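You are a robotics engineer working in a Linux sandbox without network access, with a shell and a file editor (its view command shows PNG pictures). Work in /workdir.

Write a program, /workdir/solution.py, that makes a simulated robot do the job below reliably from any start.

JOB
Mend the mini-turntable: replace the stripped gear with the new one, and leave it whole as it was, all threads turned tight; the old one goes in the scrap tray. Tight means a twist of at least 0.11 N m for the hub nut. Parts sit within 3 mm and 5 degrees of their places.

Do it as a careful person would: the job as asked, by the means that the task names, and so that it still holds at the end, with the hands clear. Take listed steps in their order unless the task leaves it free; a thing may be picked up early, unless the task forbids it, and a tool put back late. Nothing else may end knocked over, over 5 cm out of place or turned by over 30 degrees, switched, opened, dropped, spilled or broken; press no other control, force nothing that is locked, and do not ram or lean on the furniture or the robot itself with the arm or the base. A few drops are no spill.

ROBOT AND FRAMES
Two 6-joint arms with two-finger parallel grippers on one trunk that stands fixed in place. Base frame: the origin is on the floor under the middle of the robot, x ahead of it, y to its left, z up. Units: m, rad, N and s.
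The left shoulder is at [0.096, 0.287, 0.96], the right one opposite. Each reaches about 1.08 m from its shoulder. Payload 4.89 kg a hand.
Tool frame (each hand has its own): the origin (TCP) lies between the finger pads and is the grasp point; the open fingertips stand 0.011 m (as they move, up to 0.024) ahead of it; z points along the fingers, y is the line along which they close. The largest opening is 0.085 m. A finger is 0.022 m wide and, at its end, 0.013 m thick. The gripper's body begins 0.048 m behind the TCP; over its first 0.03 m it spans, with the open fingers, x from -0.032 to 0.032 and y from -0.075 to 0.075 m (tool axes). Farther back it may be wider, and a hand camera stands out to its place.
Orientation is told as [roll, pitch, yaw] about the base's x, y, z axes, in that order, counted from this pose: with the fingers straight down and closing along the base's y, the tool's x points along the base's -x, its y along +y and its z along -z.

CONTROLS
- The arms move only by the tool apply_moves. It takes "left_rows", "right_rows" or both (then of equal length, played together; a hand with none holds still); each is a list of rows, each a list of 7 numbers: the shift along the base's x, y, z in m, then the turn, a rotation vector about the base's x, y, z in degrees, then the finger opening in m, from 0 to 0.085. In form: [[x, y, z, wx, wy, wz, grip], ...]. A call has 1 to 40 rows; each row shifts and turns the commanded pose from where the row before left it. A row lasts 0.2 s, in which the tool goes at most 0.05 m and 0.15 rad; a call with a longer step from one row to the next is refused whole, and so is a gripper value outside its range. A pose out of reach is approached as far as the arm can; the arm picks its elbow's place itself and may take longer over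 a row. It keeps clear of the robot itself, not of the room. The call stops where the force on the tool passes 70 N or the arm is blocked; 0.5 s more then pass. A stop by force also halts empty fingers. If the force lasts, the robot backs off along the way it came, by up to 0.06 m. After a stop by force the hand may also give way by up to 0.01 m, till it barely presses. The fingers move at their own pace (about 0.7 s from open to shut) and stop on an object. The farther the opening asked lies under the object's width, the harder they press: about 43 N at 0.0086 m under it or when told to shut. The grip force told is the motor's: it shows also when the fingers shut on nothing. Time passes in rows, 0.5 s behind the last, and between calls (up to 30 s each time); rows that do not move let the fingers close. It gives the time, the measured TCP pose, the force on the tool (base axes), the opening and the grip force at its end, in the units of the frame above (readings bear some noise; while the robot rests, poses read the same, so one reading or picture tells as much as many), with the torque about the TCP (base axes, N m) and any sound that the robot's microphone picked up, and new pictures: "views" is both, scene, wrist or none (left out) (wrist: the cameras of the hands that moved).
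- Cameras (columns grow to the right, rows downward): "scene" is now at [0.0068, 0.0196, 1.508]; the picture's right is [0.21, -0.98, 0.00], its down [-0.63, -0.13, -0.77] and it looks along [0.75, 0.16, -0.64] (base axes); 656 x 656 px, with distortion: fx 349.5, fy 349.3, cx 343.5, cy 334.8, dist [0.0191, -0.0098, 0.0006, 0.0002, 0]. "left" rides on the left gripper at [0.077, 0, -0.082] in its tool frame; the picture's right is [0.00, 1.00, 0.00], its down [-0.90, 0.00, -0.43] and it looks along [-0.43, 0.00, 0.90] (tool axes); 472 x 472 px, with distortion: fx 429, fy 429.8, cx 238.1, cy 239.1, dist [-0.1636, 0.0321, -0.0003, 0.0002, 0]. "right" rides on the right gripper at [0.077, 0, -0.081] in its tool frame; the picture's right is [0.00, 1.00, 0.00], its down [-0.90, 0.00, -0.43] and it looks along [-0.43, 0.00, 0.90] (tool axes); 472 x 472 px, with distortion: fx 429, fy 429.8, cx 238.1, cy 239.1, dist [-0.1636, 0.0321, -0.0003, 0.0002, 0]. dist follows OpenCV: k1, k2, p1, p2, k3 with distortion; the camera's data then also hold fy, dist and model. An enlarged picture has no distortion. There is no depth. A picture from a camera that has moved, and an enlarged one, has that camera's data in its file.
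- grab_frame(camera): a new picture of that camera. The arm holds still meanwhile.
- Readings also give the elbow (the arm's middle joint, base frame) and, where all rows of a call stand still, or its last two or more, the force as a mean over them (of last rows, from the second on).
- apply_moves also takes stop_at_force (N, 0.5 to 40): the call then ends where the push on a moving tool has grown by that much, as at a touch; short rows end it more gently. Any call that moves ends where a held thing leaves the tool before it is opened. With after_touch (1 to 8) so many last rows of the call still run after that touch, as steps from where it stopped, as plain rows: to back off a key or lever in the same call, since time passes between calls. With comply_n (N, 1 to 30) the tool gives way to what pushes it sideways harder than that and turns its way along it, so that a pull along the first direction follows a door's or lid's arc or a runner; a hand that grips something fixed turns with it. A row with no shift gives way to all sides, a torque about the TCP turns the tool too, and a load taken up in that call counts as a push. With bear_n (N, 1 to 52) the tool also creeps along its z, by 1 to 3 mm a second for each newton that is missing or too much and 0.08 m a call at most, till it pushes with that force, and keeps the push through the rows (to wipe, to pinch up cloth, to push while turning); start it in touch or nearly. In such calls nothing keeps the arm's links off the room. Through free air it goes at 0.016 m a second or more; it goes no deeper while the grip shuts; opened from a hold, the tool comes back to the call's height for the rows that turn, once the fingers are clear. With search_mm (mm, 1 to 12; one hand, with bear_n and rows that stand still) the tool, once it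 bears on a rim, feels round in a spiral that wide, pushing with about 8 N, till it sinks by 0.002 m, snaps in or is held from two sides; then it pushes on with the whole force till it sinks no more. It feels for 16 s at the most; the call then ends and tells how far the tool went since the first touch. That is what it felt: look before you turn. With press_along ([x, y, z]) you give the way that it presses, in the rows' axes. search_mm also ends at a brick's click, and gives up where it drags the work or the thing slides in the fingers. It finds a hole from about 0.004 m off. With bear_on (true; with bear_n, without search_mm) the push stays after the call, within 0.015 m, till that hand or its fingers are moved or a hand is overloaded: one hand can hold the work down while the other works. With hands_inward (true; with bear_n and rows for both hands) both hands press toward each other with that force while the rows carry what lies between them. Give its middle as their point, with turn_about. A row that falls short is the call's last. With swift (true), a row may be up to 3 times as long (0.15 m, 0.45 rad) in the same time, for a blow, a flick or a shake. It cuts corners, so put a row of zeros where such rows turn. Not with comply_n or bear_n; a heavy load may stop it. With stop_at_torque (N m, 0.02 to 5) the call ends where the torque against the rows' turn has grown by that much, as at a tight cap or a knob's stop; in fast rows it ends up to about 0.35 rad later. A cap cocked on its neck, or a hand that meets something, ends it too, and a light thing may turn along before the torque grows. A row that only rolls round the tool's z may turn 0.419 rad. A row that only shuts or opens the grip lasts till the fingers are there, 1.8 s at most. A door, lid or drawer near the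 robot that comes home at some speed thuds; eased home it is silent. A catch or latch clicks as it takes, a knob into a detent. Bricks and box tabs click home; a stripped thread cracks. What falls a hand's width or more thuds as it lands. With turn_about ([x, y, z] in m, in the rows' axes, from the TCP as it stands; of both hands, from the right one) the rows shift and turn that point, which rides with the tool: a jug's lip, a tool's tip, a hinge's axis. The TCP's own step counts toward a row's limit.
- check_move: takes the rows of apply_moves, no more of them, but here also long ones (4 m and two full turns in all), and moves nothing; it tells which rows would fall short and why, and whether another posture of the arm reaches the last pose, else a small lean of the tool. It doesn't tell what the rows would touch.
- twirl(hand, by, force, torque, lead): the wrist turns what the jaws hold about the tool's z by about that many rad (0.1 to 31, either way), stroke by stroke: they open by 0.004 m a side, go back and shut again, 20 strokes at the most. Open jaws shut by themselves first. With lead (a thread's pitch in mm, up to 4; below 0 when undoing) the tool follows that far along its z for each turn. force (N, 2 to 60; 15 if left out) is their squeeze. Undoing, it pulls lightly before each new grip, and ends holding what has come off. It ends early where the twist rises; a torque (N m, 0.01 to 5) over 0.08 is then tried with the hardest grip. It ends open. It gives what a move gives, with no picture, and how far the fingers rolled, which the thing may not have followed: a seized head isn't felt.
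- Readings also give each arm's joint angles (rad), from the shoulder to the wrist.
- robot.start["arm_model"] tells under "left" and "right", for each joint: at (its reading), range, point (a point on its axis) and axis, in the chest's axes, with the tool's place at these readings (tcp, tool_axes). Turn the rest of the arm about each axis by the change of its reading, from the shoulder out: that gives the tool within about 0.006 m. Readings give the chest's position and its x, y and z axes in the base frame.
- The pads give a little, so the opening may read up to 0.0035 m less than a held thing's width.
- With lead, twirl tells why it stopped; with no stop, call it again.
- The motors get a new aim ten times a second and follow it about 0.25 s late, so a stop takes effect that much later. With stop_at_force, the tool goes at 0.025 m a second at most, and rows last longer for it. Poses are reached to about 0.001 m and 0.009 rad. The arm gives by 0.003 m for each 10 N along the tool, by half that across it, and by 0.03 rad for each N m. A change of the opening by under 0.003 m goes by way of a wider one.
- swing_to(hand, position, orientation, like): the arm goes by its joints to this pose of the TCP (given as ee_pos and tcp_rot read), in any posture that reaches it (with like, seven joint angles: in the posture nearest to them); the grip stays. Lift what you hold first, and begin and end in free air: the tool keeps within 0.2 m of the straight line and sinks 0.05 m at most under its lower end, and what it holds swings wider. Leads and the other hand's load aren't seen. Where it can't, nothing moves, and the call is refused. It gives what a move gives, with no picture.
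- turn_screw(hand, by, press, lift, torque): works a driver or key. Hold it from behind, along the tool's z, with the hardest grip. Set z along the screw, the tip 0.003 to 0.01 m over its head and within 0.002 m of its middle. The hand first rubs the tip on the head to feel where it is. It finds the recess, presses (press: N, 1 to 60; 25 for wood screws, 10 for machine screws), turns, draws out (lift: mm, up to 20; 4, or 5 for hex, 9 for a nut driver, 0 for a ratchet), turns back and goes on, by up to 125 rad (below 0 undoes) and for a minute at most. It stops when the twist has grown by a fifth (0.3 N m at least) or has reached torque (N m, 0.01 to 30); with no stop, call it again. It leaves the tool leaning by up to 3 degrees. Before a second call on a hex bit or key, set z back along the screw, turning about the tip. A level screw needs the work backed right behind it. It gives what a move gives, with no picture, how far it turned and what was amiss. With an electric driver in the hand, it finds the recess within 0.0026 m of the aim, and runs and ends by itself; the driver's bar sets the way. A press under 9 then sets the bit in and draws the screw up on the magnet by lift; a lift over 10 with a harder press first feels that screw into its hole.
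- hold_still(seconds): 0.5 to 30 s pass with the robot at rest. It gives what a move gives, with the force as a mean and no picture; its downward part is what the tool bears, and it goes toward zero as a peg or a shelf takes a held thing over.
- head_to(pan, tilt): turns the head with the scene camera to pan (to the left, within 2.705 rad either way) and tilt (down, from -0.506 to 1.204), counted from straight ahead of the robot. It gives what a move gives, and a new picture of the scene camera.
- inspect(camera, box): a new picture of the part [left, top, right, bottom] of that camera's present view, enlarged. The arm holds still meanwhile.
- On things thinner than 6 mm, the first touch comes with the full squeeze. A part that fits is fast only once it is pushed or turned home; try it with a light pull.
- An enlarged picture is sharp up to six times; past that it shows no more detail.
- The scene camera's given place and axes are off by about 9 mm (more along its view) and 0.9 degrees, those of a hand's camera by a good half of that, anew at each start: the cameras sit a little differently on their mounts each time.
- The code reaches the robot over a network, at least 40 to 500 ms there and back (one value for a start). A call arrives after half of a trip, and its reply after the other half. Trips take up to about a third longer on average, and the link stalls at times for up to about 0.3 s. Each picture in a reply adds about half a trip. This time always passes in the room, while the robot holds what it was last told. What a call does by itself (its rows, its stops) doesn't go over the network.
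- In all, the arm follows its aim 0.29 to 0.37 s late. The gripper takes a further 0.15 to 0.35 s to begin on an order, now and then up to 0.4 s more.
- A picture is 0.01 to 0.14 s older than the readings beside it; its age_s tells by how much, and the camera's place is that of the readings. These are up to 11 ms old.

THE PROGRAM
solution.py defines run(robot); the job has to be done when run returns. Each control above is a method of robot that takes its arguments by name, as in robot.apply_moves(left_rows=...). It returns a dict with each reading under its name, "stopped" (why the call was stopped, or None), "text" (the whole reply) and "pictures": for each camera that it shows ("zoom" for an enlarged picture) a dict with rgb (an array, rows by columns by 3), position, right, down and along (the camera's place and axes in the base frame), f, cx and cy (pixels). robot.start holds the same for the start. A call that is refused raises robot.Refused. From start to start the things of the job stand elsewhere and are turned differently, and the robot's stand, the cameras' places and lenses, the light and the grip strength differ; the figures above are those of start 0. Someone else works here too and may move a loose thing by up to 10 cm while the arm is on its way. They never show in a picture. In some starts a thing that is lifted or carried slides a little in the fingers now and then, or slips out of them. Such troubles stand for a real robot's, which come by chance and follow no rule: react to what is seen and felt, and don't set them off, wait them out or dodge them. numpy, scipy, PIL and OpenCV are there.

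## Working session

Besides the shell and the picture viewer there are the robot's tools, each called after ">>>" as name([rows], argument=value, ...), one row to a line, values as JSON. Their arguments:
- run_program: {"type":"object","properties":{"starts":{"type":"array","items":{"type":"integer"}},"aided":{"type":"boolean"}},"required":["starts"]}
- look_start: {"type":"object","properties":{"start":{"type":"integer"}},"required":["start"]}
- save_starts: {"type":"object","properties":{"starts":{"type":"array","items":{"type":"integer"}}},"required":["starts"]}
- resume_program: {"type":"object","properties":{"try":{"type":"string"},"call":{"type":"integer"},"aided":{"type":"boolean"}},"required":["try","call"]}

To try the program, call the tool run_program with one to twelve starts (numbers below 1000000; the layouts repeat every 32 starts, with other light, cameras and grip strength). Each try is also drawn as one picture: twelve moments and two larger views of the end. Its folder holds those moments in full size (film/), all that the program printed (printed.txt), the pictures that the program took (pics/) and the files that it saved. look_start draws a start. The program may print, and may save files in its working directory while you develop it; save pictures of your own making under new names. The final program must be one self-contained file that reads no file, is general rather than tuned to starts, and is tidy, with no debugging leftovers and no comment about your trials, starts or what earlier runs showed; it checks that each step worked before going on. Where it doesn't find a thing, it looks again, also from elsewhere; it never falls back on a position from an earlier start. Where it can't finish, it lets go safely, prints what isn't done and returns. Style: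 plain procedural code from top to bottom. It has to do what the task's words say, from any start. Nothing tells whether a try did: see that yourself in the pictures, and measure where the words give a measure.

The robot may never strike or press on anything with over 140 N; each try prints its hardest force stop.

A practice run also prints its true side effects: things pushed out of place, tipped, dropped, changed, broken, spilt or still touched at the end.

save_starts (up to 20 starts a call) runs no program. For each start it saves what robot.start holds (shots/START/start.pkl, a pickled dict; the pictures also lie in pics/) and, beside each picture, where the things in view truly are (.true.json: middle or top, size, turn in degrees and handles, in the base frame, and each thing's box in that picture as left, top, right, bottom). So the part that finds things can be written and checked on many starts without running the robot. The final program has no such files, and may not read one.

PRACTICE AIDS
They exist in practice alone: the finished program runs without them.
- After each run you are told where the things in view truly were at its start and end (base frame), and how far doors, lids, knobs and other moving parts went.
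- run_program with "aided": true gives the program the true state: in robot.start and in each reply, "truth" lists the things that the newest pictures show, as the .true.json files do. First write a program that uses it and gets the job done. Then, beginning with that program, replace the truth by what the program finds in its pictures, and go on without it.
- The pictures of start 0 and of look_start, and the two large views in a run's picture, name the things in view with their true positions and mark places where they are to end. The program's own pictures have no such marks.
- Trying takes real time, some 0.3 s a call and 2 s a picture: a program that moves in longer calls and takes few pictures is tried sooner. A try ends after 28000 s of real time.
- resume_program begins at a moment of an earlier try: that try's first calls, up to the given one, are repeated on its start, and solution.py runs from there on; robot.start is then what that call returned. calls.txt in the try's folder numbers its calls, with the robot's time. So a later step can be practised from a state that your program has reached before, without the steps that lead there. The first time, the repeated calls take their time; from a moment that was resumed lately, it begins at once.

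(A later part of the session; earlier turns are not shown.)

```bash
cd /workdir && sed -n 1,420p solution.py
```

```text
"""Replace the stripped gear of the mini-turntable.

The turntable is a stack on one spindle: gear, bridge, slip ring, platter and
hub nut. The program takes the stack apart onto the repair board, lays the old
gear in the scrap tray and builds the stack up again with the new gear.

Things are found by laying the edges of their known shapes over the pictures.
A pose is a 4 x 4 matrix in the base frame; a thing's origin is the middle of
its foot.
"""
import cv2
import numpy as np
from scipy.spatial.transform import Rotation

# ---------------------------------------------------------------------------
# Poses
# ---------------------------------------------------------------------------


def steps_to_poses(steps):
    """Poses from rows of a shift and a rotation vector."""
    steps = np.array(steps, float, ndmin=2)
    poses = np.tile(np.eye(4), (len(steps), 1, 1))
    poses[:, :3, :3] = Rotation.from_rotvec(steps[:, 3:]).as_matrix()
    poses[:, :3, 3] = steps[:, :3]
    return poses


def offset(x=0.0, y=0.0, z=0.0, roll=0.0, pitch=0.0, yaw=0.0):
    """One pose from a shift and a rotation vector."""
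    return steps_to_poses([x, y, z, roll, pitch, yaw])[0]


def step_between(start, end):
    """Shift and rotation vector from one pose to another, in base axes."""
    turn = Rotation.from_matrix(end[:3, :3] @ start[:3, :3].T)
    return np.r_[end[:3, 3] - start[:3, 3], turn.as_rotvec()]


def transform(poses, points):
    return points @ np.swapaxes(poses[..., :3, :3], -1, -2) + poses[..., None, :3, 3]


def yaw_of(pose):
    return np.arctan2(pose[1, 0] - pose[0, 1], pose[0, 0] + pose[1, 1])


def tilt_of(pose):
    return np.arccos(np.clip(pose[..., 2, 2], -1, 1))


def wrapped(angle, period=2 * np.pi):
    return (angle + period / 2) % period - period / 2


def apart(one, other):
    """Level distance between two poses."""
    return np.linalg.norm(one[:2, 3] - other[:2, 3])


# ---------------------------------------------------------------------------
# Shapes, given in mm
# ---------------------------------------------------------------------------

FAR, ANY, NEAR = -1, 0, 1  # the side of a thing on which an edge shows from above
TOPPLED = 0.9  # the tilt past which a thing no longer counts as standing


def circle(radius, x=0, y=0, corners=None):
    corners = corners or max(16, int(8 * np.sqrt(radius)))
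    angles = (np.arange(corners) + 0.5) * 2 * np.pi / corners
    reach = radius / np.cos(np.pi / corners)
    return np.c_[x + reach * np.cos(angles), y + reach * np.sin(angles)]


def rectangle(half_x, half_y, x=0, y=0):
    return np.array([[1, 1], [-1, 1], [-1, -1], [1, -1]]) * [half_x, half_y] + [x, y]


def edge(outline, height, side=ANY, spacing=6, closed=True):
    """Rows of a point, the tangent there and the side, along an outline."""
    rows = []
    for start, end in list(zip(outline, np.roll(outline, -1, axis=0)))[:None if closed else -1]:
        length = np.linalg.norm(end - start)
        count = max(1, int(length / spacing))
        for share in (np.arange(count) + 0.5) / count:
            point = start + share * (end - start)
            rows.append([*point / 1000, height / 1000, *(end - start) / length, 0, side])
    return np.array(rows)


def solid(outline, foot, top):
    """The corners of a convex prism: those of its foot, then those of its top."""
    return np.array([[*point, height] for height in (foot, top) for point in outline]) / 1000


def patch(outline, height):
    """Points at which a thing's colour is read."""
    return np.array([[*point, height] for point in outline]) / 1000


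def gear_shape(colour):
    hexagon = circle(10, corners=6)
    tooth = np.array([22 - 1.3j, 25.5, 22 + 1.3j])
    teeth = [tooth * np.exp(1j * np.radians(angle)) for angle in range(0, 360, 15)]
    return dict(
        edges=np.vstack([edge(circle(4.2), 32), edge(hexagon, 32, spacing=2),
                         edge(hexagon, 8, NEAR, spacing=3), edge(circle(21), 8)]
                        + [edge(np.c_[t.real, t.imag], 7.3, closed=False) for t in teeth]),
        solids=[solid(circle(25.5), 0, 7), solid(hexagon, 8, 32)],
        patch=patch(circle(16, corners=8), 8), colour=colour, period=np.pi / 3)


BRIDGE_OUTLINE = np.array([[58, 13.5], [34, 27], [-34, 27], [-58, 13.5],
                           [-58, -13.5], [-34, -27], [34, -27], [58, -13.5]])

# colour: ranges of hue (degrees), saturation and value.
# period: the turn after which the shape looks the same, 0 if it is round.
SHAPES = {
    "old gear": gear_shape([(25, 75), (0.1, 0.6), (0.15, 1)]),
    "new gear": gear_shape([(9, 36), (0.6, 1), (0.15, 1)]),
    "bridge": dict(
        edges=np.vstack([edge(BRIDGE_OUTLINE, 6, FAR, 4), edge(BRIDGE_OUTLINE, 0, NEAR, 4),
                         edge(circle(12.6), 6, NEAR)]),
        solids=[solid(BRIDGE_OUTLINE, 0, 6)],
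        patch=patch(np.vstack([rectangle(22, 18), rectangle(38, 12)]), 6),
        colour=[(-180, 180), (0, 0.5), (0, 0.45)], period=np.pi),
    "ring": dict(
        edges=np.vstack([edge(circle(27), 8, FAR), edge(circle(27), 0, NEAR), edge(circle(12.4), 8)]),
        solids=[solid(circle(27), 0, 8)],
        patch=patch(circle(20, corners=8), 8), colour=[(95, 170), (0.3, 1), (0.05, 1)], period=0),
    "platter": dict(
        edges=np.vstack([edge(circle(74.7), 5.2, FAR), edge(circle(75), 5, NEAR),
                         edge(circle(20), 5.8, NEAR), edge(circle(4.2), 21.6)]),
        solids=[solid(circle(75), 0, 5), solid(circle(20), 5, 21.5)],
        patch=patch(circle(55, corners=8), 5), colour=[(-180, 180), (0, 0.25), (0.3, 1)], period=0),
    "nut": dict(
        edges=np.vstack([edge(circle(11.8, corners=40), 13.5, FAR), edge(circle(11.8, corners=12), 2, NEAR),
                         edge(circle(3.3, corners=20), 14)]),
        solids=[solid(circle(12), 3.5, 14), solid(circle(6), 0, 3.5)],
        patch=patch(circle(7.5, corners=8), 14), colour=[(25, 65), (0.25, 1), (0.05, 1)], period=0),
    "tray": dict(
        edges=np.vstack([edge(rectangle(49, 44.5), 21.5, FAR), edge(rectangle(49, 44.5), 1, NEAR)]),
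        solids=[solid(rectangle(50, 45), 0, 4)] + [solid(wall, 4, 22) for side in (-1, 1) for wall in (
            rectangle(2, 45, x=48 * side), rectangle(50, 2, y=43 * side))],
        patch=patch(circle(35, corners=8), 10), colour=[(-15, 10), (0.5, 1), (0.12, 1)], period=np.pi),
    "base": dict(
        edges=np.vstack([edge(circle(71.9), 5.8, NEAR), edge(circle(67), 18.8, FAR)]),
        solids=[solid(circle(67), 6, 19), solid(circle(4), 25, 84), solid(circle(5, x=48), 19, 47),
                solid(circle(5, x=-48), 19, 47), solid(circle(12, y=36), 19, 33)],
        patch=patch(circle(58, corners=8), 19), colour=[(-180, 180), (0, 0.25), (0.3, 1)], period=0),
    "frame": dict(
        edges=np.vstack([edge(rectangle(84.3, 84.3), 7.8, FAR), edge(rectangle(83.9, 83.9), 5.8, NEAR)]),
        solids=[solid(rectangle(84, 84), 0, 8)],
        patch=patch(np.vstack([rectangle(80, 80), rectangle(80, 60)]), 8),
        colour=[(5, 60), (0.15, 0.9), (0.05, 1)], period=np.pi / 2),
}

NUT_NECK = edge(circle(6, corners=24), 12)  # it shows only where the nut lies upside down

# The frame's x runs along the board, its y toward the board's back edge.
BOARD_OUTLINE = rectangle(340, 150, y=-20)

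# The foot of each part of the stack over the board, in m, from the top down.
SEATS = {"nut": 0.072, "platter": 0.0498, "ring": 0.042, "bridge": 0.036, "old gear": 0.025, "new gear": 0.025}


def seated_edges(name):
    return SHAPES[name]["edges"] + [0, 0, SEATS[name], 0, 0, 0, 0]


# The whole turntable from afar, its round top from near, and the board under it.
SHAPES["turntable"] = dict(
    SHAPES["platter"], edges=np.vstack([edge(circle(75), 53), edge(rectangle(84, 84), 4, spacing=12)]),
    solids=[solid(circle(75), 50, 55)], patch=patch(circle(55, corners=8), 55), period=np.pi / 2)
SHAPES["top"] = dict(
    SHAPES["nut"], edges=np.vstack([seated_edges("platter")[:-51], seated_edges("nut")]),
    solids=[solid(circle(12), 72, 86)], patch=patch(circle(7.5, corners=8), 86))
SHAPES["board"] = dict(
    SHAPES["turntable"], edges=np.vstack([SHAPES["turntable"]["edges"], edge(BOARD_OUTLINE, 0, spacing=15)]),
    period=2 * np.pi)


def finger_solids(opening):
    """The fingers and their links in the hand's frame: x is the heading, z points up the arm."""
    half = 500 * opening
    tips = [solid(rectangle(11, 6.5, y=side * (half + 6.5)), half * half / 160 - 24, 25) for side in (-1, 1)]
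    return tips + [solid(rectangle(15, 18, y=side * (half + 19)), 16, 48) for side in (-1, 1)]


# The gripper's body, its camera, and the wrist, which hangs low where the hand leans far.
HAND_BODY = [solid(rectangle(34, 75), 48, 80), solid(circle(45, corners=8), 80, 150),
             solid(rectangle(22, 25, x=-77), 65, 110), solid(rectangle(20, 190, x=120), 210, 280)]


# ---------------------------------------------------------------------------
# Pictures
# ---------------------------------------------------------------------------


def camera_pose(picture):
    pose = offset(*picture["position"])
    axes = np.column_stack([picture[key] for key in ("right", "down", "along")])
    pose[:3, :3] = Rotation.from_matrix(axes).as_matrix()
    return pose


def make_view(picture, frame):
    """A picture made ready for matching; frame is the pose of its camera."""
    smooth = cv2.GaussianBlur(np.float32(picture["rgb"]), (0, 0), 0.7)
    hsv = cv2.cvtColor(smooth / 255, cv2.COLOR_RGB2HSV)
    hsv[..., 0] = wrapped(hsv[..., 0], 360)
    return dict(
        frame=frame, smooth=smooth, hsv=hsv,
        focal=np.array([picture["f"], picture.get("fy", picture["f"])]),
        centre=np.array([picture["cx"], picture["cy"]]), dist=picture.get("dist", np.zeros(5)),
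        clear=np.pad(np.ones(np.array(smooth.shape[:2]) - 6, np.float32), 3))


def project(view, points):
    """Pixels of points in the base frame."""
    local = (points - view["frame"][:3, 3]) @ view["frame"][:3, :3]
    depth = np.maximum(local[..., 2], 0.005)
    x, y = local[..., 0] / depth, local[..., 1] / depth
    k1, k2, p1, p2, k3 = view["dist"]
    square = np.minimum(x * x + y * y, 2.5)
    gain = 1 + square * (k1 + square * (k2 + square * k3))
    return view["centre"] + view["focal"] * np.stack([
        x * gain + 2 * p1 * x * y + p2 * (square + 2 * x * x),
        y * gain + 2 * p2 * x * y + p1 * (square + 2 * y * y)], axis=-1)


def sample(image, pixels):
    """The image's values at a table of pixels; zero outside it."""
    if pixels.size == 0:
        return np.zeros(pixels.shape[:2] + image.shape[2:])
    return cv2.remap(image, np.float32(np.clip(pixels, -9, 9999)), None, cv2.INTER_LINEAR)


def covered(view, solids):
    """The view with the parts of it that these solids hide struck out."""
    clear = view["clear"].copy()
    for corners in solids:
        hull = cv2.convexHull(np.int32(np.round(np.clip(project(view, corners), -9999, 9999))))
        cv2.fillConvexPoly(clear, hull, 0)
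        cv2.polylines(clear, [hull], True, 0, 3)
    return dict(view, clear=clear)


def trace(view, edges, poses):
    """Pixels and directions of the edges at each pose, and whether they show."""
    points = transform(poses, edges[:, :3])
    turns = np.swapaxes(poses[:, :3, :3], 1, 2)
    pixels = project(view, points)
    along = project(view, points + 0.0005 * edges[:, 3:6] @ turns) - pixels
    along /= np.linalg.norm(along, axis=-1, keepdims=True) + 1e-9
    to_camera = view["frame"][:3, 3] - points
    outward = np.cross(edges[:, 3:6], [0, 0, 1]) @ turns
    facing = (outward * to_camera).sum(axis=-1) * (poses[:, None, :3, 2] * to_camera).sum(axis=-1)
    return pixels, along, (facing * edges[:, 6] >= 0) & (sample(view["clear"], pixels) > 0.9)


def open_edges(view, shape, pose):
    """The edges of a shape that its own higher solids do not hide."""
    edges = shape["edges"]
    pixels = project(view, transform(pose, edges[:, :3]))[None]
    keep = np.ones(len(edges), bool)
    for corners in shape["solids"]:
        hidden = sample(covered(view, [transform(pose, corners)])["clear"], pixels)[0] < 0.9
        lower = edges[:, 2] < corners[:, 2].max() - 0.002
        own_foot = (edges[:, 6] == NEAR) & (edges[:, 2] >= corners[:, 2].min() - 0.0001)
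        keep &= ~(hidden & lower & ~own_foot)
    return edges[keep]


def edge_field(view, blur):
    """How strongly, and in which direction, an edge runs near each pixel."""
    image = np.log(view["smooth"] + 25)
    across, down = cv2.Sobel(image, -1, 1, 0) / 8, cv2.Sobel(image, -1, 0, 1) / 8
    tensor = np.dstack([(down * down - across * across).sum(axis=2), (-2 * across * down).sum(axis=2),
                        (down * down + across * across).sum(axis=2)])
    tensor = cv2.GaussianBlur(tensor, (0, 0), blur)
    return tensor[..., :2] / (tensor[..., 2:] + 0.002 / blur)


def likeness(view, field, edges, poses):
    """From 0 to 1: how well the edges lie on those of the picture at each pose."""
    pixels, along, shows = trace(view, edges, poses)
    found = sample(field, pixels)
    agree = (found[..., 0] * (along[..., 0] ** 2 - along[..., 1] ** 2)
             + found[..., 1] * 2 * along[..., 0] * along[..., 1])
    return (agree * shows).sum(axis=1) / np.maximum(shows.sum(axis=1), 0.3 * len(edges))


def colour_mask(view, shape):
    """1 where the view has the shape's colour, else 0."""
    low, high = np.array(shape["colour"], float).T
    return np.float32(cv2.inRange(view["hsv"], low, high) > 0) * view["clear"]


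def colour_at(view, shape, pose):
    """Narrow ranges round the colour that a thing has in this light."""
    pixels = project(view, transform(pose[None], shape["patch"]))
    hue, saturation, _ = np.median(sample(view["hsv"], pixels)[0], axis=0)
    return [(hue - 4 - 6 * saturation, hue + 4 + 6 * saturation), (0.68 * saturation, 1.35 * saturation), (0.05, 1)]


def colour_share(view, shape, poses):
    """The share of the shape's patch that has the shape's colour at each pose."""
    mask, shares = colour_mask(view, shape), []
    for first in range(0, len(poses), 20000):
        pixels = project(view, transform(poses[first:first + 20000], shape["patch"]))
        shares.append(sample(mask, pixels).sum(axis=1) / np.maximum(sample(view["clear"], pixels).sum(axis=1), 3))
    return np.concatenate(shares)


def ranked(view, edges, poses, blur):
    """The poses in the order of their likeness, the best first."""
    field = edge_field(view, blur)
    scores = [likeness(view, field, edges, poses[first:first + 2000]) for first in range(0, len(poses), 2000)]
    return poses[np.argsort(-np.concatenate(scores))]


def grid(pose, **axes):
    """Poses round a pose; each named axis is given as (span to either side, step)."""
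    ranges = []
    for name in ("x", "y", "z", "roll", "pitch", "yaw"):
        span, step = axes.get(name, (0, 1))
        ranges.append(step * np.arange(-round(span / step), round(span / step) + 1))
    return pose @ steps_to_poses(np.stack(np.meshgrid(*ranges), axis=-1).reshape(-1, 6))


def nearest_edges(view, edges, pose, width):
    """For the edges that show: their points, the picture's edge beside each, and its normal."""
    pixels, along, shows = (values[0] for values in trace(view, edges, pose[None]))
    normals = along[:, ::-1] * [1, -1]
    shifts = np.arange(-width - 1, width + 1.01, 0.5)
    lines = pixels[:, None] + shifts[:, None] * normals[:, None]
    profile = np.mean([sample(view["smooth"], lines + k * along[:, None]) for k in (-1, 0, 1)], axis=0)
    slope = np.linalg.norm(profile[:, 2:] - profile[:, :-2], axis=2)
    before, middle, after, shifts = slope[:, :-2], slope[:, 1:-1], slope[:, 2:], shifts[2:-2]
    weight = middle * (middle >= before) * (middle >= after) * np.exp(-(shifts / width) ** 2)
    weight *= sample(view["clear"], lines[:, 2:-2]) > 0.9
    best = np.arange(len(edges)), weight.argmax(axis=1)
    bend = np.minimum(before[best] - 2 * middle[best] + after[best], -1e-6)
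    shift = shifts[best[1]] + 0.25 * (before[best] - after[best]) / bend
    good = shows & (weight[best] > 3)
    return edges[good, :3], (pixels + shift[:, None] * normals)[good], normals[good]


def fit(views, shape, pose, slack, widths, mount_slack=(0,) * 6, seeds=None):
    """Fit a shape's pose, and with mount_slack the camera's mount, to the views.

    A slack is the likely error along x, y, z and round them; 0 keeps that value.
    Edges are sought within each width in turn (pixels), at first round the seeds,
    which are poses as each view alone shows them.
    Gives the pose, the mount's correction and the median miss in pixels.
    """
    slack = np.r_[slack, mount_slack].astype(float)
    free = np.flatnonzero(slack)
    change = np.zeros(12)
    seeds = seeds or [pose] * len(views)
    edges = [open_edges(view, shape, seed) for view, seed in zip(views, seeds)]

    def applied(values):
        move, mount = steps_to_poses(values.reshape(2, 6))
        return pose @ move, [dict(view, frame=view["frame"] @ mount) for view in views]

    def misses(values):
        moved, turned = applied(values)
        return np.concatenate([((project(view, transform(moved, points)) - pixels) * normals).sum(axis=1)
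                               for view, (points, pixels, normals) in zip(turned, matches)])

    for width in widths:
        matches = [nearest_edges(*triple, width) for triple in zip(applied(change)[1], edges, seeds)]
        if sum(len(points) for points, _, _ in matches) < 8:
            return pose, np.eye(4), np.inf
        for _ in range(5):
            miss = misses(change)
            slopes = np.column_stack([(misses(change + 1e-6 * np.eye(12)[k]) - miss) / 1e-6 for k in free])
            weighted = slopes.T / (1 + (miss / max(0.4, 1.5 * np.median(abs(miss)))) ** 2)
            change[free] -= np.linalg.solve(weighted @ slopes + np.diag(slack[free] ** -2),
                                            weighted @ miss + change[free] / slack[free] ** 2)
        seeds = [applied(change)[0]] * len(views)
    return seeds[0], offset(*change[6:]), np.median(abs(misses(change)))


def pixel_size(view, pose):
    return np.linalg.norm(pose[:3, 3] - view["frame"][:3, 3]) / view["focal"][0]


def radius_of(shape):
    return np.linalg.norm(shape["edges"][:, :2], axis=1).max()


def quality(view, shape, pose):
    """The likeness at this pose, or 0 where the colour is not the shape's."""
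    edges = open_edges(view, shape, pose)
    if len(edges) < 12 or colour_share(view, shape, pose[None])[0] < 0.5:
        return 0.0
    return likeness(view, edge_field(view, 0.8), edges, pose[None])[0]


def match_near(view, shape, guess, span=0.004, turn=0.15, rise=0.0):
    """The pose near a guess at which the shape fits best, and its quality.

    It may shift by span and turn by turn in its own plane, and leave that plane by rise.
    """
    edges = open_edges(view, shape, guess)
    if len(edges) < 12:
        return guess, 0.0
    pixel = pixel_size(view, guess)
    swell = rise * radius_of(shape) / (pixel * pixel * view["focal"][0])
    step = (2 + swell / 2) * pixel
    turn = min(turn, shape["period"] / 2)
    poses = grid(guess, x=(span, step), y=(span, step), yaw=(turn, np.radians(2.5)))
    pose = fit([view], shape, ranked(view, edges, poses, 1.2 + swell / 2)[0],
               [0.005, 0.005, rise, 0, 0, turn], (round(3 + 1.5 * swell), round(2 + swell / 2), 2))[0]
    return pose, quality(view, shape, pose)
```

```bash
cd /workdir && sed -n 420,900p solution.py
```

```text
def match_wide(view, shape, centre, span, rise=0.0, allowed=None):
    """The best level pose of the shape in a wide square, and its quality."""
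    pixel = pixel_size(view, centre)
    step = max(radius_of(shape) / 16, 0.002, 2.5 * pixel)
    places = grid(centre, x=(span, step), y=(span, step))
    places = places[colour_share(view, shape, places) > 0.2]
    if allowed and len(places):
        places = places[allowed(places)]
    turns = grid(np.eye(4), yaw=(shape["period"] / 2, np.radians(10)))
    poses = (places[:, None] @ turns).reshape(-1, 4, 4)
    if len(poses):
        poses = poses[colour_share(view, shape, poses) >= 0.5]
    if len(poses):
        poses = ranked(view, shape["edges"][::2], poses, 0.6 * step / pixel)
    best = centre, 0.0
    for _ in range(4):
        if len(poses):
            best = max(best, match_near(view, shape, poses[0], step, np.pi / 6, rise), key=lambda pair: pair[1])
            poses = poses[np.linalg.norm(poses[:, :2, 3] - poses[0, :2, 3], axis=1) > 0.02]
    return best


def silhouette(view, shape):
    """The colour mask with the gaps that highlights leave closed."""
    return cv2.morphologyEx(colour_mask(view, shape), cv2.MORPH_CLOSE,
                            cv2.getStructuringElement(cv2.MORPH_ELLIPSE, (13, 13)))


def outline_fit(views, masks, shape, poses):
    """Up to 1: how well the shape's outline at each pose parts its colour from the rest of the views."""
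    rims = [np.split(corners, 2) for corners in shape["solids"]]
    rims = [(rim[::max(1, len(rim) // 12)], np.vstack(pair).mean(axis=0)) for pair in rims for rim in pair]
    corners = np.vstack([rim for rim, _ in rims])
    core = np.vstack([0.85 * rim + 0.15 * middle for rim, middle in rims])
    directions = circle(1)
    inside, outside, seen = 0, 0, 0
    for view, mask in zip(views, masks):
        pixels = project(view, transform(poses, corners))
        outline = pixels[np.arange(len(poses))[:, None], (pixels @ directions.T).argmax(axis=1)] + directions
        sides = np.roll(outline, -1, axis=1) - outline
        lengths = np.linalg.norm(sides, axis=2)
        beyond = sum(sample(mask, outline + share * sides) for share in (0.17, 0.5, 0.83)) / 3
        outside += (beyond * lengths).sum(axis=1) / lengths.sum(axis=1)
        pixels = project(view, transform(poses, core))
        inside += sample(mask, pixels).mean(axis=1)
        seen += sample(view["clear"], pixels).mean(axis=1)
    return (inside - outside) / np.maximum(seen, 0.6 * len(views))


def match_fallen(views, shape, places, tilts):
    """The pose that best fits all views, with the shape's middle near one of the places, and its quality.

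    Poses within the range of tilts are shaken by ever smaller steps, and the better ones are kept.
    A part that stands is judged mostly by its edges, a toppled one by its outline.
    """
    random, toppled = np.random.default_rng(0), tilts[0] > 0
    radius, pixel = radius_of(shape), pixel_size(views[0], places[len(places) // 2])
    middle = offset(z=np.vstack(shape["solids"])[:, 2].mean())
    masks = [silhouette(view, shape) for view in views]
    probes = transform(places, patch(circle(600 * radius, corners=4), 0))
    shares = np.sort([np.concatenate([sample(mask, project(view, batch)).mean(axis=1)
                                      for batch in np.array_split(probes, 50)])
                      for view, mask in zip(views, masks)], axis=0)[-2:].min(axis=0)
    if shares.max() < 0.45:
        return places[0], 0.0
    seeds = places[random.choice(np.flatnonzero(shares >= 0.45), 4000)]
    turns = random.uniform([0, tilts[0], 0], [2 * np.pi, tilts[1] * toppled, 2 * np.pi], (4000, 3))
    seeds[:, :3, :3] = Rotation.from_euler("ZYZ", turns).as_matrix()
    spread = np.array([radius / 12] * 3 + [0.3] * 3)
    edges = shape["edges"][::max(1, len(shape["edges"]) // 60)]
    for count, blur in zip((600, 300, 150, 80, 40, 20, 10, 6), np.geomspace(max(3, radius / 10 / pixel), 1.5, 8)):
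        steps = random.normal(size=(len(seeds), max(5, 5000 // len(seeds)), 6)) * spread
        steps[:, 0] = 0
        tried = np.repeat(seeds, steps.shape[1], axis=0) @ steps_to_poses(steps.reshape(-1, 6))
        poses = tried @ np.linalg.inv(middle)
        scores = outline_fit(views, [cv2.GaussianBlur(mask, (0, 0), blur) for mask in masks], shape, poses)
        scores += (0.3 if toppled else 2) * np.mean([likeness(view, edge_field(view, blur), edges, poses) for view in views], axis=0)
        scores = (scores * (tilts[0] <= tilt_of(poses)) * (tilt_of(poses) <= tilts[1])).reshape(len(seeds), -1)
        seeds = tried.reshape(len(seeds), -1, 4, 4)[np.arange(len(seeds)), scores.argmax(axis=1)]
        seeds = seeds[np.argsort(-scores.max(axis=1))[:count]]
        spread = 0.6 * blur * pixel * np.array([1, 1, 1.5, 2 / radius, 2 / radius, 1.5 / radius])
    poses = seeds @ np.linalg.inv(middle)
    if toppled:
        return poses[0], outline_fit(views, masks, shape, poses[:1])[0]
    slack = [0.005, 0.005, 0.005, 0.2, 0.2, 0.2 * bool(shape["period"])]
    poses = [fit(views, shape, pose, slack, (4, 3, 2))[0] for pose in poses]
    scores = [np.median([quality(view, shape, pose) for view in views]) for pose in poses]
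    return poses[np.argmax(scores)], max(scores)


# ---------------------------------------------------------------------------
# Moving the arms
# ---------------------------------------------------------------------------
# All that is known is kept in the dict "job"; new_job tells what it holds.
# A step that does not work raises RuntimeError.

HANDS = ("left", "right")
WIDE_OPEN = 0.085
TRAVEL_HEIGHT = 0.14  # of the empty hand's TCP over the board
JOINT_MARGIN = 0.17
EASY_REACH = 0.68  # from the arm's root: there the hand can lean to any side


def command(job, control, **arguments):
    """Run one of the robot's controls and keep its readings."""
    try:
        reply = getattr(job["robot"], control)(**arguments)
    except job["robot"].Refused as refusal:
        raise RuntimeError(str(refusal)) from refusal
    job["readings"].update(reply)
    return reply


def reading(job, name):
    return job["readings"][f"{job['hand']}_{name}"]


def hand_pose(job):
    """The hand's pose; with no turn, the fingers point down and the camera looks along x."""
    pose = offset(*reading(job, "ee_pos"))
    pose[:3, :3] = Rotation.from_euler("xyz", reading(job, "tcp_rot")).as_matrix()
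    return pose


def raised(pose, height):
    return offset(z=height) @ pose


def arm_root(job, hand):
    return job["chest"] @ offset(*job["arms"][hand]["point"][0])


def bearing(job, hand, pose):
    """The direction from the arm's root to a pose."""
    x, y = pose[:2, 3] - arm_root(job, hand)[:2, 3]
    return np.arctan2(y, x)


def joints_for(job, hand, goal):
    """The joint angles that put the hand at a pose, or None if it is out of reach."""
    arm = job["arms"][hand]
    points, axes, at = (np.array(arm[key]) for key in ("point", "axis", "at"))
    low, high = np.array(arm["range"]).T
    home = offset(*arm["tcp"])
    home[:3, :3] = np.array(arm["tool_axes"]).T * [-1, 1, -1]
    swing = wrapped(bearing(job, hand, goal) - bearing(job, hand, job["chest"] @ home))
    goal = np.linalg.inv(job["chest"]) @ goal
    angles = at.copy()
    angles[0] += swing * axes[0, 2]
    angles[-1] += wrapped(yaw_of(goal) - yaw_of(home) - swing) * axes[-1, 2]
    for _ in range(20):
        chain, lines = np.eye(4), []
        for point, axis, turn in zip(points, axes, angles - at):
            lines.append([chain[:3, :3] @ point + chain[:3, 3], chain[:3, :3] @ axis])
            link = np.eye(4)
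            link[:3, :3] = cv2.Rodrigues(axis * turn)[0]
            link[:3, 3] = point - link[:3, :3] @ point
            chain = chain @ link
        reached, lines = chain @ home, np.array(lines)
        miss = step_between(reached, goal)
        if np.linalg.norm(miss) < 0.0005:
            angles[-1] = wrapped(angles[-1])
            return angles if low[-1] + JOINT_MARGIN < angles[-1] < high[-1] - JOINT_MARGIN else None
        slopes = np.c_[np.cross(lines[:, 1], reached[:3, 3] - lines[:, 0]), lines[:, 1]]
        step = slopes @ np.linalg.solve(slopes.T @ slopes + 1e-4 * np.eye(6), miss)
        angles += step / max(1, 2.5 * abs(step).max())
        margin = np.minimum(JOINT_MARGIN, (high - low) / 2)
        angles[:-1] = np.clip(angles, low + margin, high - margin)[:-1]
    return None


def can_reach(job, hand, *poses):
    return all(joints_for(job, hand, pose) is not None for pose in poses)


def holding(job, name):
    return abs(reading(job, "grip_width") - GRIPS[name]["width"]) < 0.004


def way_to(job, goal, length):
    """The poses along a straight line to a pose, turning the way that the wrist can."""
    hand, start = job["hand"], job["aim"]
    turn = wrapped(yaw_of(goal) - yaw_of(start))
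    angles = joints_for(job, hand, goal)
    if angles is not None:
        uprights = np.array(job["arms"][hand]["axis"])[[0, -1], 2]
        by_joints = (angles - reading(job, "joint angles"))[[0, -1]] @ uprights
        turn = by_joints + wrapped(turn - by_joints)
    first, last = (step_between(np.eye(4), offset(yaw=-yaw_of(pose)) @ pose)[3:] for pose in (start, goal))
    shift = goal[:3, 3] - start[:3, 3]
    count = int(max(np.linalg.norm(shift) / length, np.hypot(turn, np.linalg.norm(last - first)) / 0.13)) + 1
    return [offset(*start[:3, 3] + share * shift, yaw=yaw_of(start) + share * turn)
            @ offset(0, 0, 0, *first + share * (last - first)) for share in np.arange(1, count + 1) / count]


def follow(job, way, **options):
    """Move the hand through these poses. Gives why the move was stopped, or None."""
    poses = [job["aim"], *way, way[-1]]
    steps = [step_between(one, other) for one, other in zip(poses, poses[1:])]
    rows = [np.r_[step[:3], np.degrees(step[3:]), job["grip"]].round(6).tolist() for step in steps]
    for first in range(0, len(rows), 40):
        stopped = command(job, "apply_moves", **{job["hand"] + "_rows": rows[first:first + 40]}, **options)["stopped"]
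        job["aim"] = hand_pose(job)
        if job["held"] and ("left the tool" in str(stopped) or not holding(job, job["held"])):
            job["lost at"], job["held"] = hand_pose(job) @ job["hold"], None
            raise RuntimeError("it slipped out of the fingers")
        if stopped:
            return stopped
    # A miss is part drift and part jitter of the joints, so half of it is believed.
    job["aim"] = offset(*0.5 * step_between(way[-1], hand_pose(job))[:3]) @ way[-1]
    return None


def set_grip(job, opening):
    job["grip"] = opening
    follow(job, [job["aim"]])


def go_to(job, goal, within=0.002):
    """Move through free air, and correct a miss of more than within."""
    for _ in range(3):
        stopped = follow(job, way_to(job, goal, 0.04))
        if stopped:
            raise RuntimeError(stopped)
        miss = abs(step_between(goal, hand_pose(job)))
        if miss[3:].max() > 0.012:
            job["aim"] = hand_pose(job)
        elif miss[:3].max() < within:
            return
    if miss[:3].max() > 0.003 or miss[3:].max() > 0.03:
        raise RuntimeError("the hand did not get to its place")


def feel_to(job, goal, force, length=0.005):
    """Go straight to a pose, but stop at a touch. Gives how far short of it the hand was stopped."""
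    if follow(job, way_to(job, goal, length), stop_at_force=force):
        return np.linalg.norm(step_between(goal, hand_pose(job))[:3])
    return 0.0


def legs_to(job, goal):
    """The poses on the way to a goal. The hand cannot turn at arm's length, so it turns first or is drawn in."""
    hand, start = job["hand"], job["aim"]
    if can_reach(job, hand, *way_to(job, goal, 0.04)):
        return [goal]
    turned = offset(*(start - goal)[:3, 3]) @ goal
    if can_reach(job, hand, *way_to(job, turned, 0.04)):
        return [turned, goal]
    drawn_in = []
    for pose in (start, goal):
        outward = pose[:2, 3] - arm_root(job, hand)[:2, 3]
        drawn_in.append(offset(*outward * min(0, EASY_REACH / np.linalg.norm(outward) - 1)) @ pose)
    return drawn_in + [goal]


def travel_to(job, goal):
    """Move the empty hand high over the board."""
    for leg in legs_to(job, goal):
        go_to(job, leg)


def above(tool, height):
    """A pose over another in the plane of the pads, from which the fingers pass by a part's sides."""
    up = np.array([0, 0, 1]) - tool[2, 1] * tool[:3, 1]
    return offset(*height * up / np.linalg.norm(up)) @ tool


def hover_over(job, tool):
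    """Where the hand waits and looks before it comes down to a pose."""
    back = max(0.04, (job["level"] + TRAVEL_HEIGHT - tool[2, 3] - 0.03) / tool[2, 2])
    return above(tool, 0.03) @ offset(z=back)


def back_away(job):
    """Take the open hand off a part and up to where it can travel."""
    tool = job["aim"]
    if tool[2, 3] < job["level"] + TRAVEL_HEIGHT - 0.005:
        go_to(job, above(tool, 0.03), 0.003)
        go_to(job, hover_over(job, tool))


def park(job):
    """Take the hand at work away to the front of its own arm's root."""
    travel_to(job, arm_root(job, job["hand"]) @ offset(x=0.38, z=0.17))


def take_up(job, hand):
    """Make this the hand at work."""
    job["hand"], job["grip"] = hand, WIDE_OPEN
    job["aim"] = hand_pose(job)


def use_hand(job, hand):
    if hand != job["hand"]:
        park(job)
        take_up(job, hand)


# ---------------------------------------------------------------------------
# Looking
# ---------------------------------------------------------------------------

SURE, LIKELY, FAINT = 0.42, 0.33, 0.25  # qualities of a match from near, from afar and on the spindle
NUT_STANDS = 0.68  # higher, since a nut on its side also looks much like a standing one
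BENCH_HEIGHT = 0.765  # only a first guess: the hand's camera measures the board's level
SPINDLE_TIP = 0.084
PILOT = 0.006  # how much higher the nut rests when it is off its thread
TRAY_FLOOR = 0.004
TOOTH = np.radians(15)

# Views for the camera's calibration: turn and lean of the hand, distance, and shift to the side.
CALIBRATION_VIEWS = [(0, 0, 0.23, 0), (0, -0.25, 0.22, 0.05), (0, 0.3, 0.22, -0.05), (1.3, 0, 0.21, 0),
                     (2.4, 0.1, 0.21, 0.03), (-1.3, -0.2, 0.22, -0.03), (-1.3, 0.3, 0.22, 0.04)]

SEARCH_VIEWS = [(0, -0.2), (1.3, -0.1), (-1.3, 0.1)]  # turn and lean of the hand

# The parts that can topple, with the range of the tilt at which they then lie.
TOPPLING = {"nut": (1.47, 1.67), "old gear": (TOPPLED, np.pi), "new gear": (TOPPLED, np.pi)}


def look(job):
    """A view through the camera of the hand at work, without the fingers."""
    hand = job["hand"]
    picture = command(job, "grab_frame", camera=hand)["pictures"][hand]
    view = make_view(picture, hand_pose(job) @ job["cameras"][hand])
    return covered(view, [transform(hand_pose(job), corners) for corners in finger_solids(reading(job, "grip_width"))])


def solids_round(job, height, *left_out):
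    """The solids of the known things that stand higher than this."""
    solids = [transform(pose, corners) for name, pose in job["things"].items() if name not in left_out
              for corners in SHAPES[name]["solids"]]
    return [corners for corners in solids if corners[:, 2].max() > height]


def unhidden(job, view, name, pose):
    """The view without what stands higher than the thing."""
    return covered(view, solids_round(job, pose[2, 3] + top_of(name) + 0.001, name))


def look_at(job, target, turn=0.0, lean=0.0, distance=0.23, aside=0.0):
    """Aim the hand's camera at a place and look; a far place is seen more from the side."""
    hand = job["hand"]
    place = offset(*target[:3, 3], yaw=bearing(job, hand, target))
    aimed = offset(yaw=turn) @ offset(pitch=lean) @ offset(0.077 - 0.36 * distance, aside, 0.93 * distance - 0.082)
    for slant in np.arange(0, 1.0, 0.1):
        pose = place @ offset(pitch=-slant) @ aimed
        lowest = transform(pose, hand_points(WIDE_OPEN))[:, 2].min()
        pose = raised(pose, max(0, job["level"] + TRAVEL_HEIGHT - 0.012 - lowest))
        if can_reach(job, hand, pose):
            travel_to(job, pose)
            return look(job)
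    return None


def calibrate(job, shape, guess, middle):
    """Find how the camera of the hand at work sits, from views of one thing. Gives the thing's pose."""
    set_grip(job, WIDE_OPEN)
    for turn_all in (0, 0.5):
        views, seeds = [], []
        for turn, lean, distance, aside in CALIBRATION_VIEWS:
            view = look_at(job, raised(guess, middle), turn - turn_all, lean, distance, aside)
            if view is None:
                continue
            seed, score = match_wide(view, shape, guess, 0.03 if seeds else 0.12, rise=0.012)
            if score > SURE:
                seed = seed @ offset(yaw=wrapped(yaw_of(seed) - yaw_of(guess), shape["period"] or 7)
                                     + yaw_of(guess) - yaw_of(seed))
                guess = guess if seeds else seed
                views.append(view)
                seeds.append(seed)
        if len(views) >= 5:
            pose, mount, miss = fit(views, shape, guess, [0.03, 0.03, 0.03, 0, 0, 0.1 * bool(shape["period"])],
                                    (3, 4, 3, 2, 2), [0.007] * 3 + [0.015] * 3, seeds)
            if miss < 0.7:
                job["cameras"][job["hand"]] = job["cameras"][job["hand"]] @ mount
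                job["calibrated"].append(job["hand"])
                return pose
    raise RuntimeError(f"the {job['hand']} hand's camera could not be calibrated")


def find_board(job):
    """The rough pose of the turntable's frame, from the scene camera."""
    pan, tilt = job["readings"]["head pan, tilt"]
    for attempt, aside in enumerate((0, 0, 0.5, -0.5, 1.0, -1.0)):
        if attempt == 1:
            use_hand(job, "right")
            park(job)
        picture = command(job, "head_to", pan=pan + aside, tilt=tilt)["pictures"]["scene"]
        view = make_view(picture, camera_pose(picture))
        pose, _ = match_wide(view, SHAPES["turntable"], offset(0.7, 0.6 * np.sin(pan + aside), BENCH_HEIGHT), 0.6)
        turned = [match_near(view, SHAPES["board"], pose @ offset(yaw=quarter * np.pi / 2), 0.006, 0.1)
                  for quarter in range(4)]
        pose, score = max(turned, key=lambda pair: pair[1])
        if score > 0.55:
            return pose
    raise RuntimeError("the turntable was not found")


def survey(job):
    """Find the turntable, choose the main hand, calibrate its camera and find the gear and the tray."""
    rough = find_board(job)
    job["level"] = rough[2, 3]
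    job["main"], helper = sorted(HANDS, key=lambda hand: apart(arm_root(job, hand), rough))
    take_up(job, helper)
    use_hand(job, job["main"])
    axis = calibrate(job, SHAPES["top"], rough, 0.06)
    job["level"] = axis[2, 3]
    things = job["things"]
    things.update({name: raised(axis, SEATS[name]) for name in ("nut", "platter")})
    for turn in (0, 0.8, -0.8):
        view = look_at(job, raised(axis, 0.02), turn, distance=0.3)
        frame, score = match_near(unhidden(job, view, "frame", axis), SHAPES["frame"], axis) if view else (axis, 0)
        if score > SURE:
            break
    else:
        raise RuntimeError("the turntable's frame was not found")
    things["frame"] = frame
    things["base"] = offset(*axis[:3, 3], yaw=yaw_of(frame))
    things.update({name: raised(things["base"], SEATS[name]) for name in STACK})
    search(job, ["new gear", "tray"], frame @ offset(x=0.2))


def on_spindle(job, pose):
    return apart(pose, job["things"]["base"]) < 0.005 and tilt_of(pose) < 0.07


def match_on_spindle(job, view, name, yaw):
    """A part's pose on the spindle, seated or not, and the match's quality."""
    base, shape = job["things"]["base"], SHAPES[name]
    seat = offset(*base[:3, 3], yaw=yaw) @ offset(z=SEATS[name])
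    view = unhidden(job, view, name, raised(seat, 0.008))
    poses = grid(raised(seat, 0.008), z=(0.008, 0.001), yaw=(shape["period"] / 2, np.radians(2.5)))
    pose = fit([view], shape, ranked(view, shape["edges"], poses, 1.5)[0],
               [0.0001, 0.0001, 0.002, 0, 0, 0.1 * bool(shape["period"])], (3, 2, 2))[0]
    if pose[2, 3] < seat[2, 3] + 0.003:
        return match_near(view, shape, raised(pose, seat[2, 3] - pose[2, 3]), 0.002, 0.05)
    return pose, quality(view, shape, pose)


def match_on_bench(job, view, name, near):
    """The pose of a loose thing that stands on the board, and the match's quality."""
    frame = job["things"]["frame"]
    centre = offset(*near[:2, 3], job["level"], yaw=yaw_of(frame))

    def on_board(poses):
        local = transform(np.linalg.inv(frame), poses[:, :3, 3])
        return (gaps(local, [solid(BOARD_OUTLINE, 0, 0)]) < 0.005) & (abs(local[:, :2]).max(axis=1) > 0.09)

    return match_wide(view, SHAPES[name], centre, 0.26, allowed=on_board)


def search(job, names, near):
    """Look for things that stand on the board: round a place, and then all over it."""
    use_hand(job, job["main"])
    set_grip(job, WIDE_OPEN)
    frame = job["things"]["frame"]
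    places = [(offset(*near[:2, 3], job["level"]), 0, 0.34)]
    places += [(frame @ offset(x, -0.02), 0, 0.34) for x in (0.22, 0, -0.22)]
    places += [(frame @ offset(x, y), turn, 0.27) for y, turn in ((-0.09, 0.9), (0.05, -0.9))
               for x in (-0.25, -0.09, 0.09, 0.25)]
    missing = list(names)
    for place, turn, distance in places:
        view = look_at(job, place, turn, distance=distance)
        for name in list(missing) if view else []:
            pose, score = match_on_bench(job, view, name, place)
            if score >= LIKELY:
                job["things"][name] = pose
                missing.remove(name)
        if not missing:
            return
    raise RuntimeError("not found: " + ", ".join(missing))


def lies_flat(job, pose):
    return tilt_of(pose) < 0.06 and abs(pose[2, 3] - job["level"]) < 0.002


def top_of(name):
```

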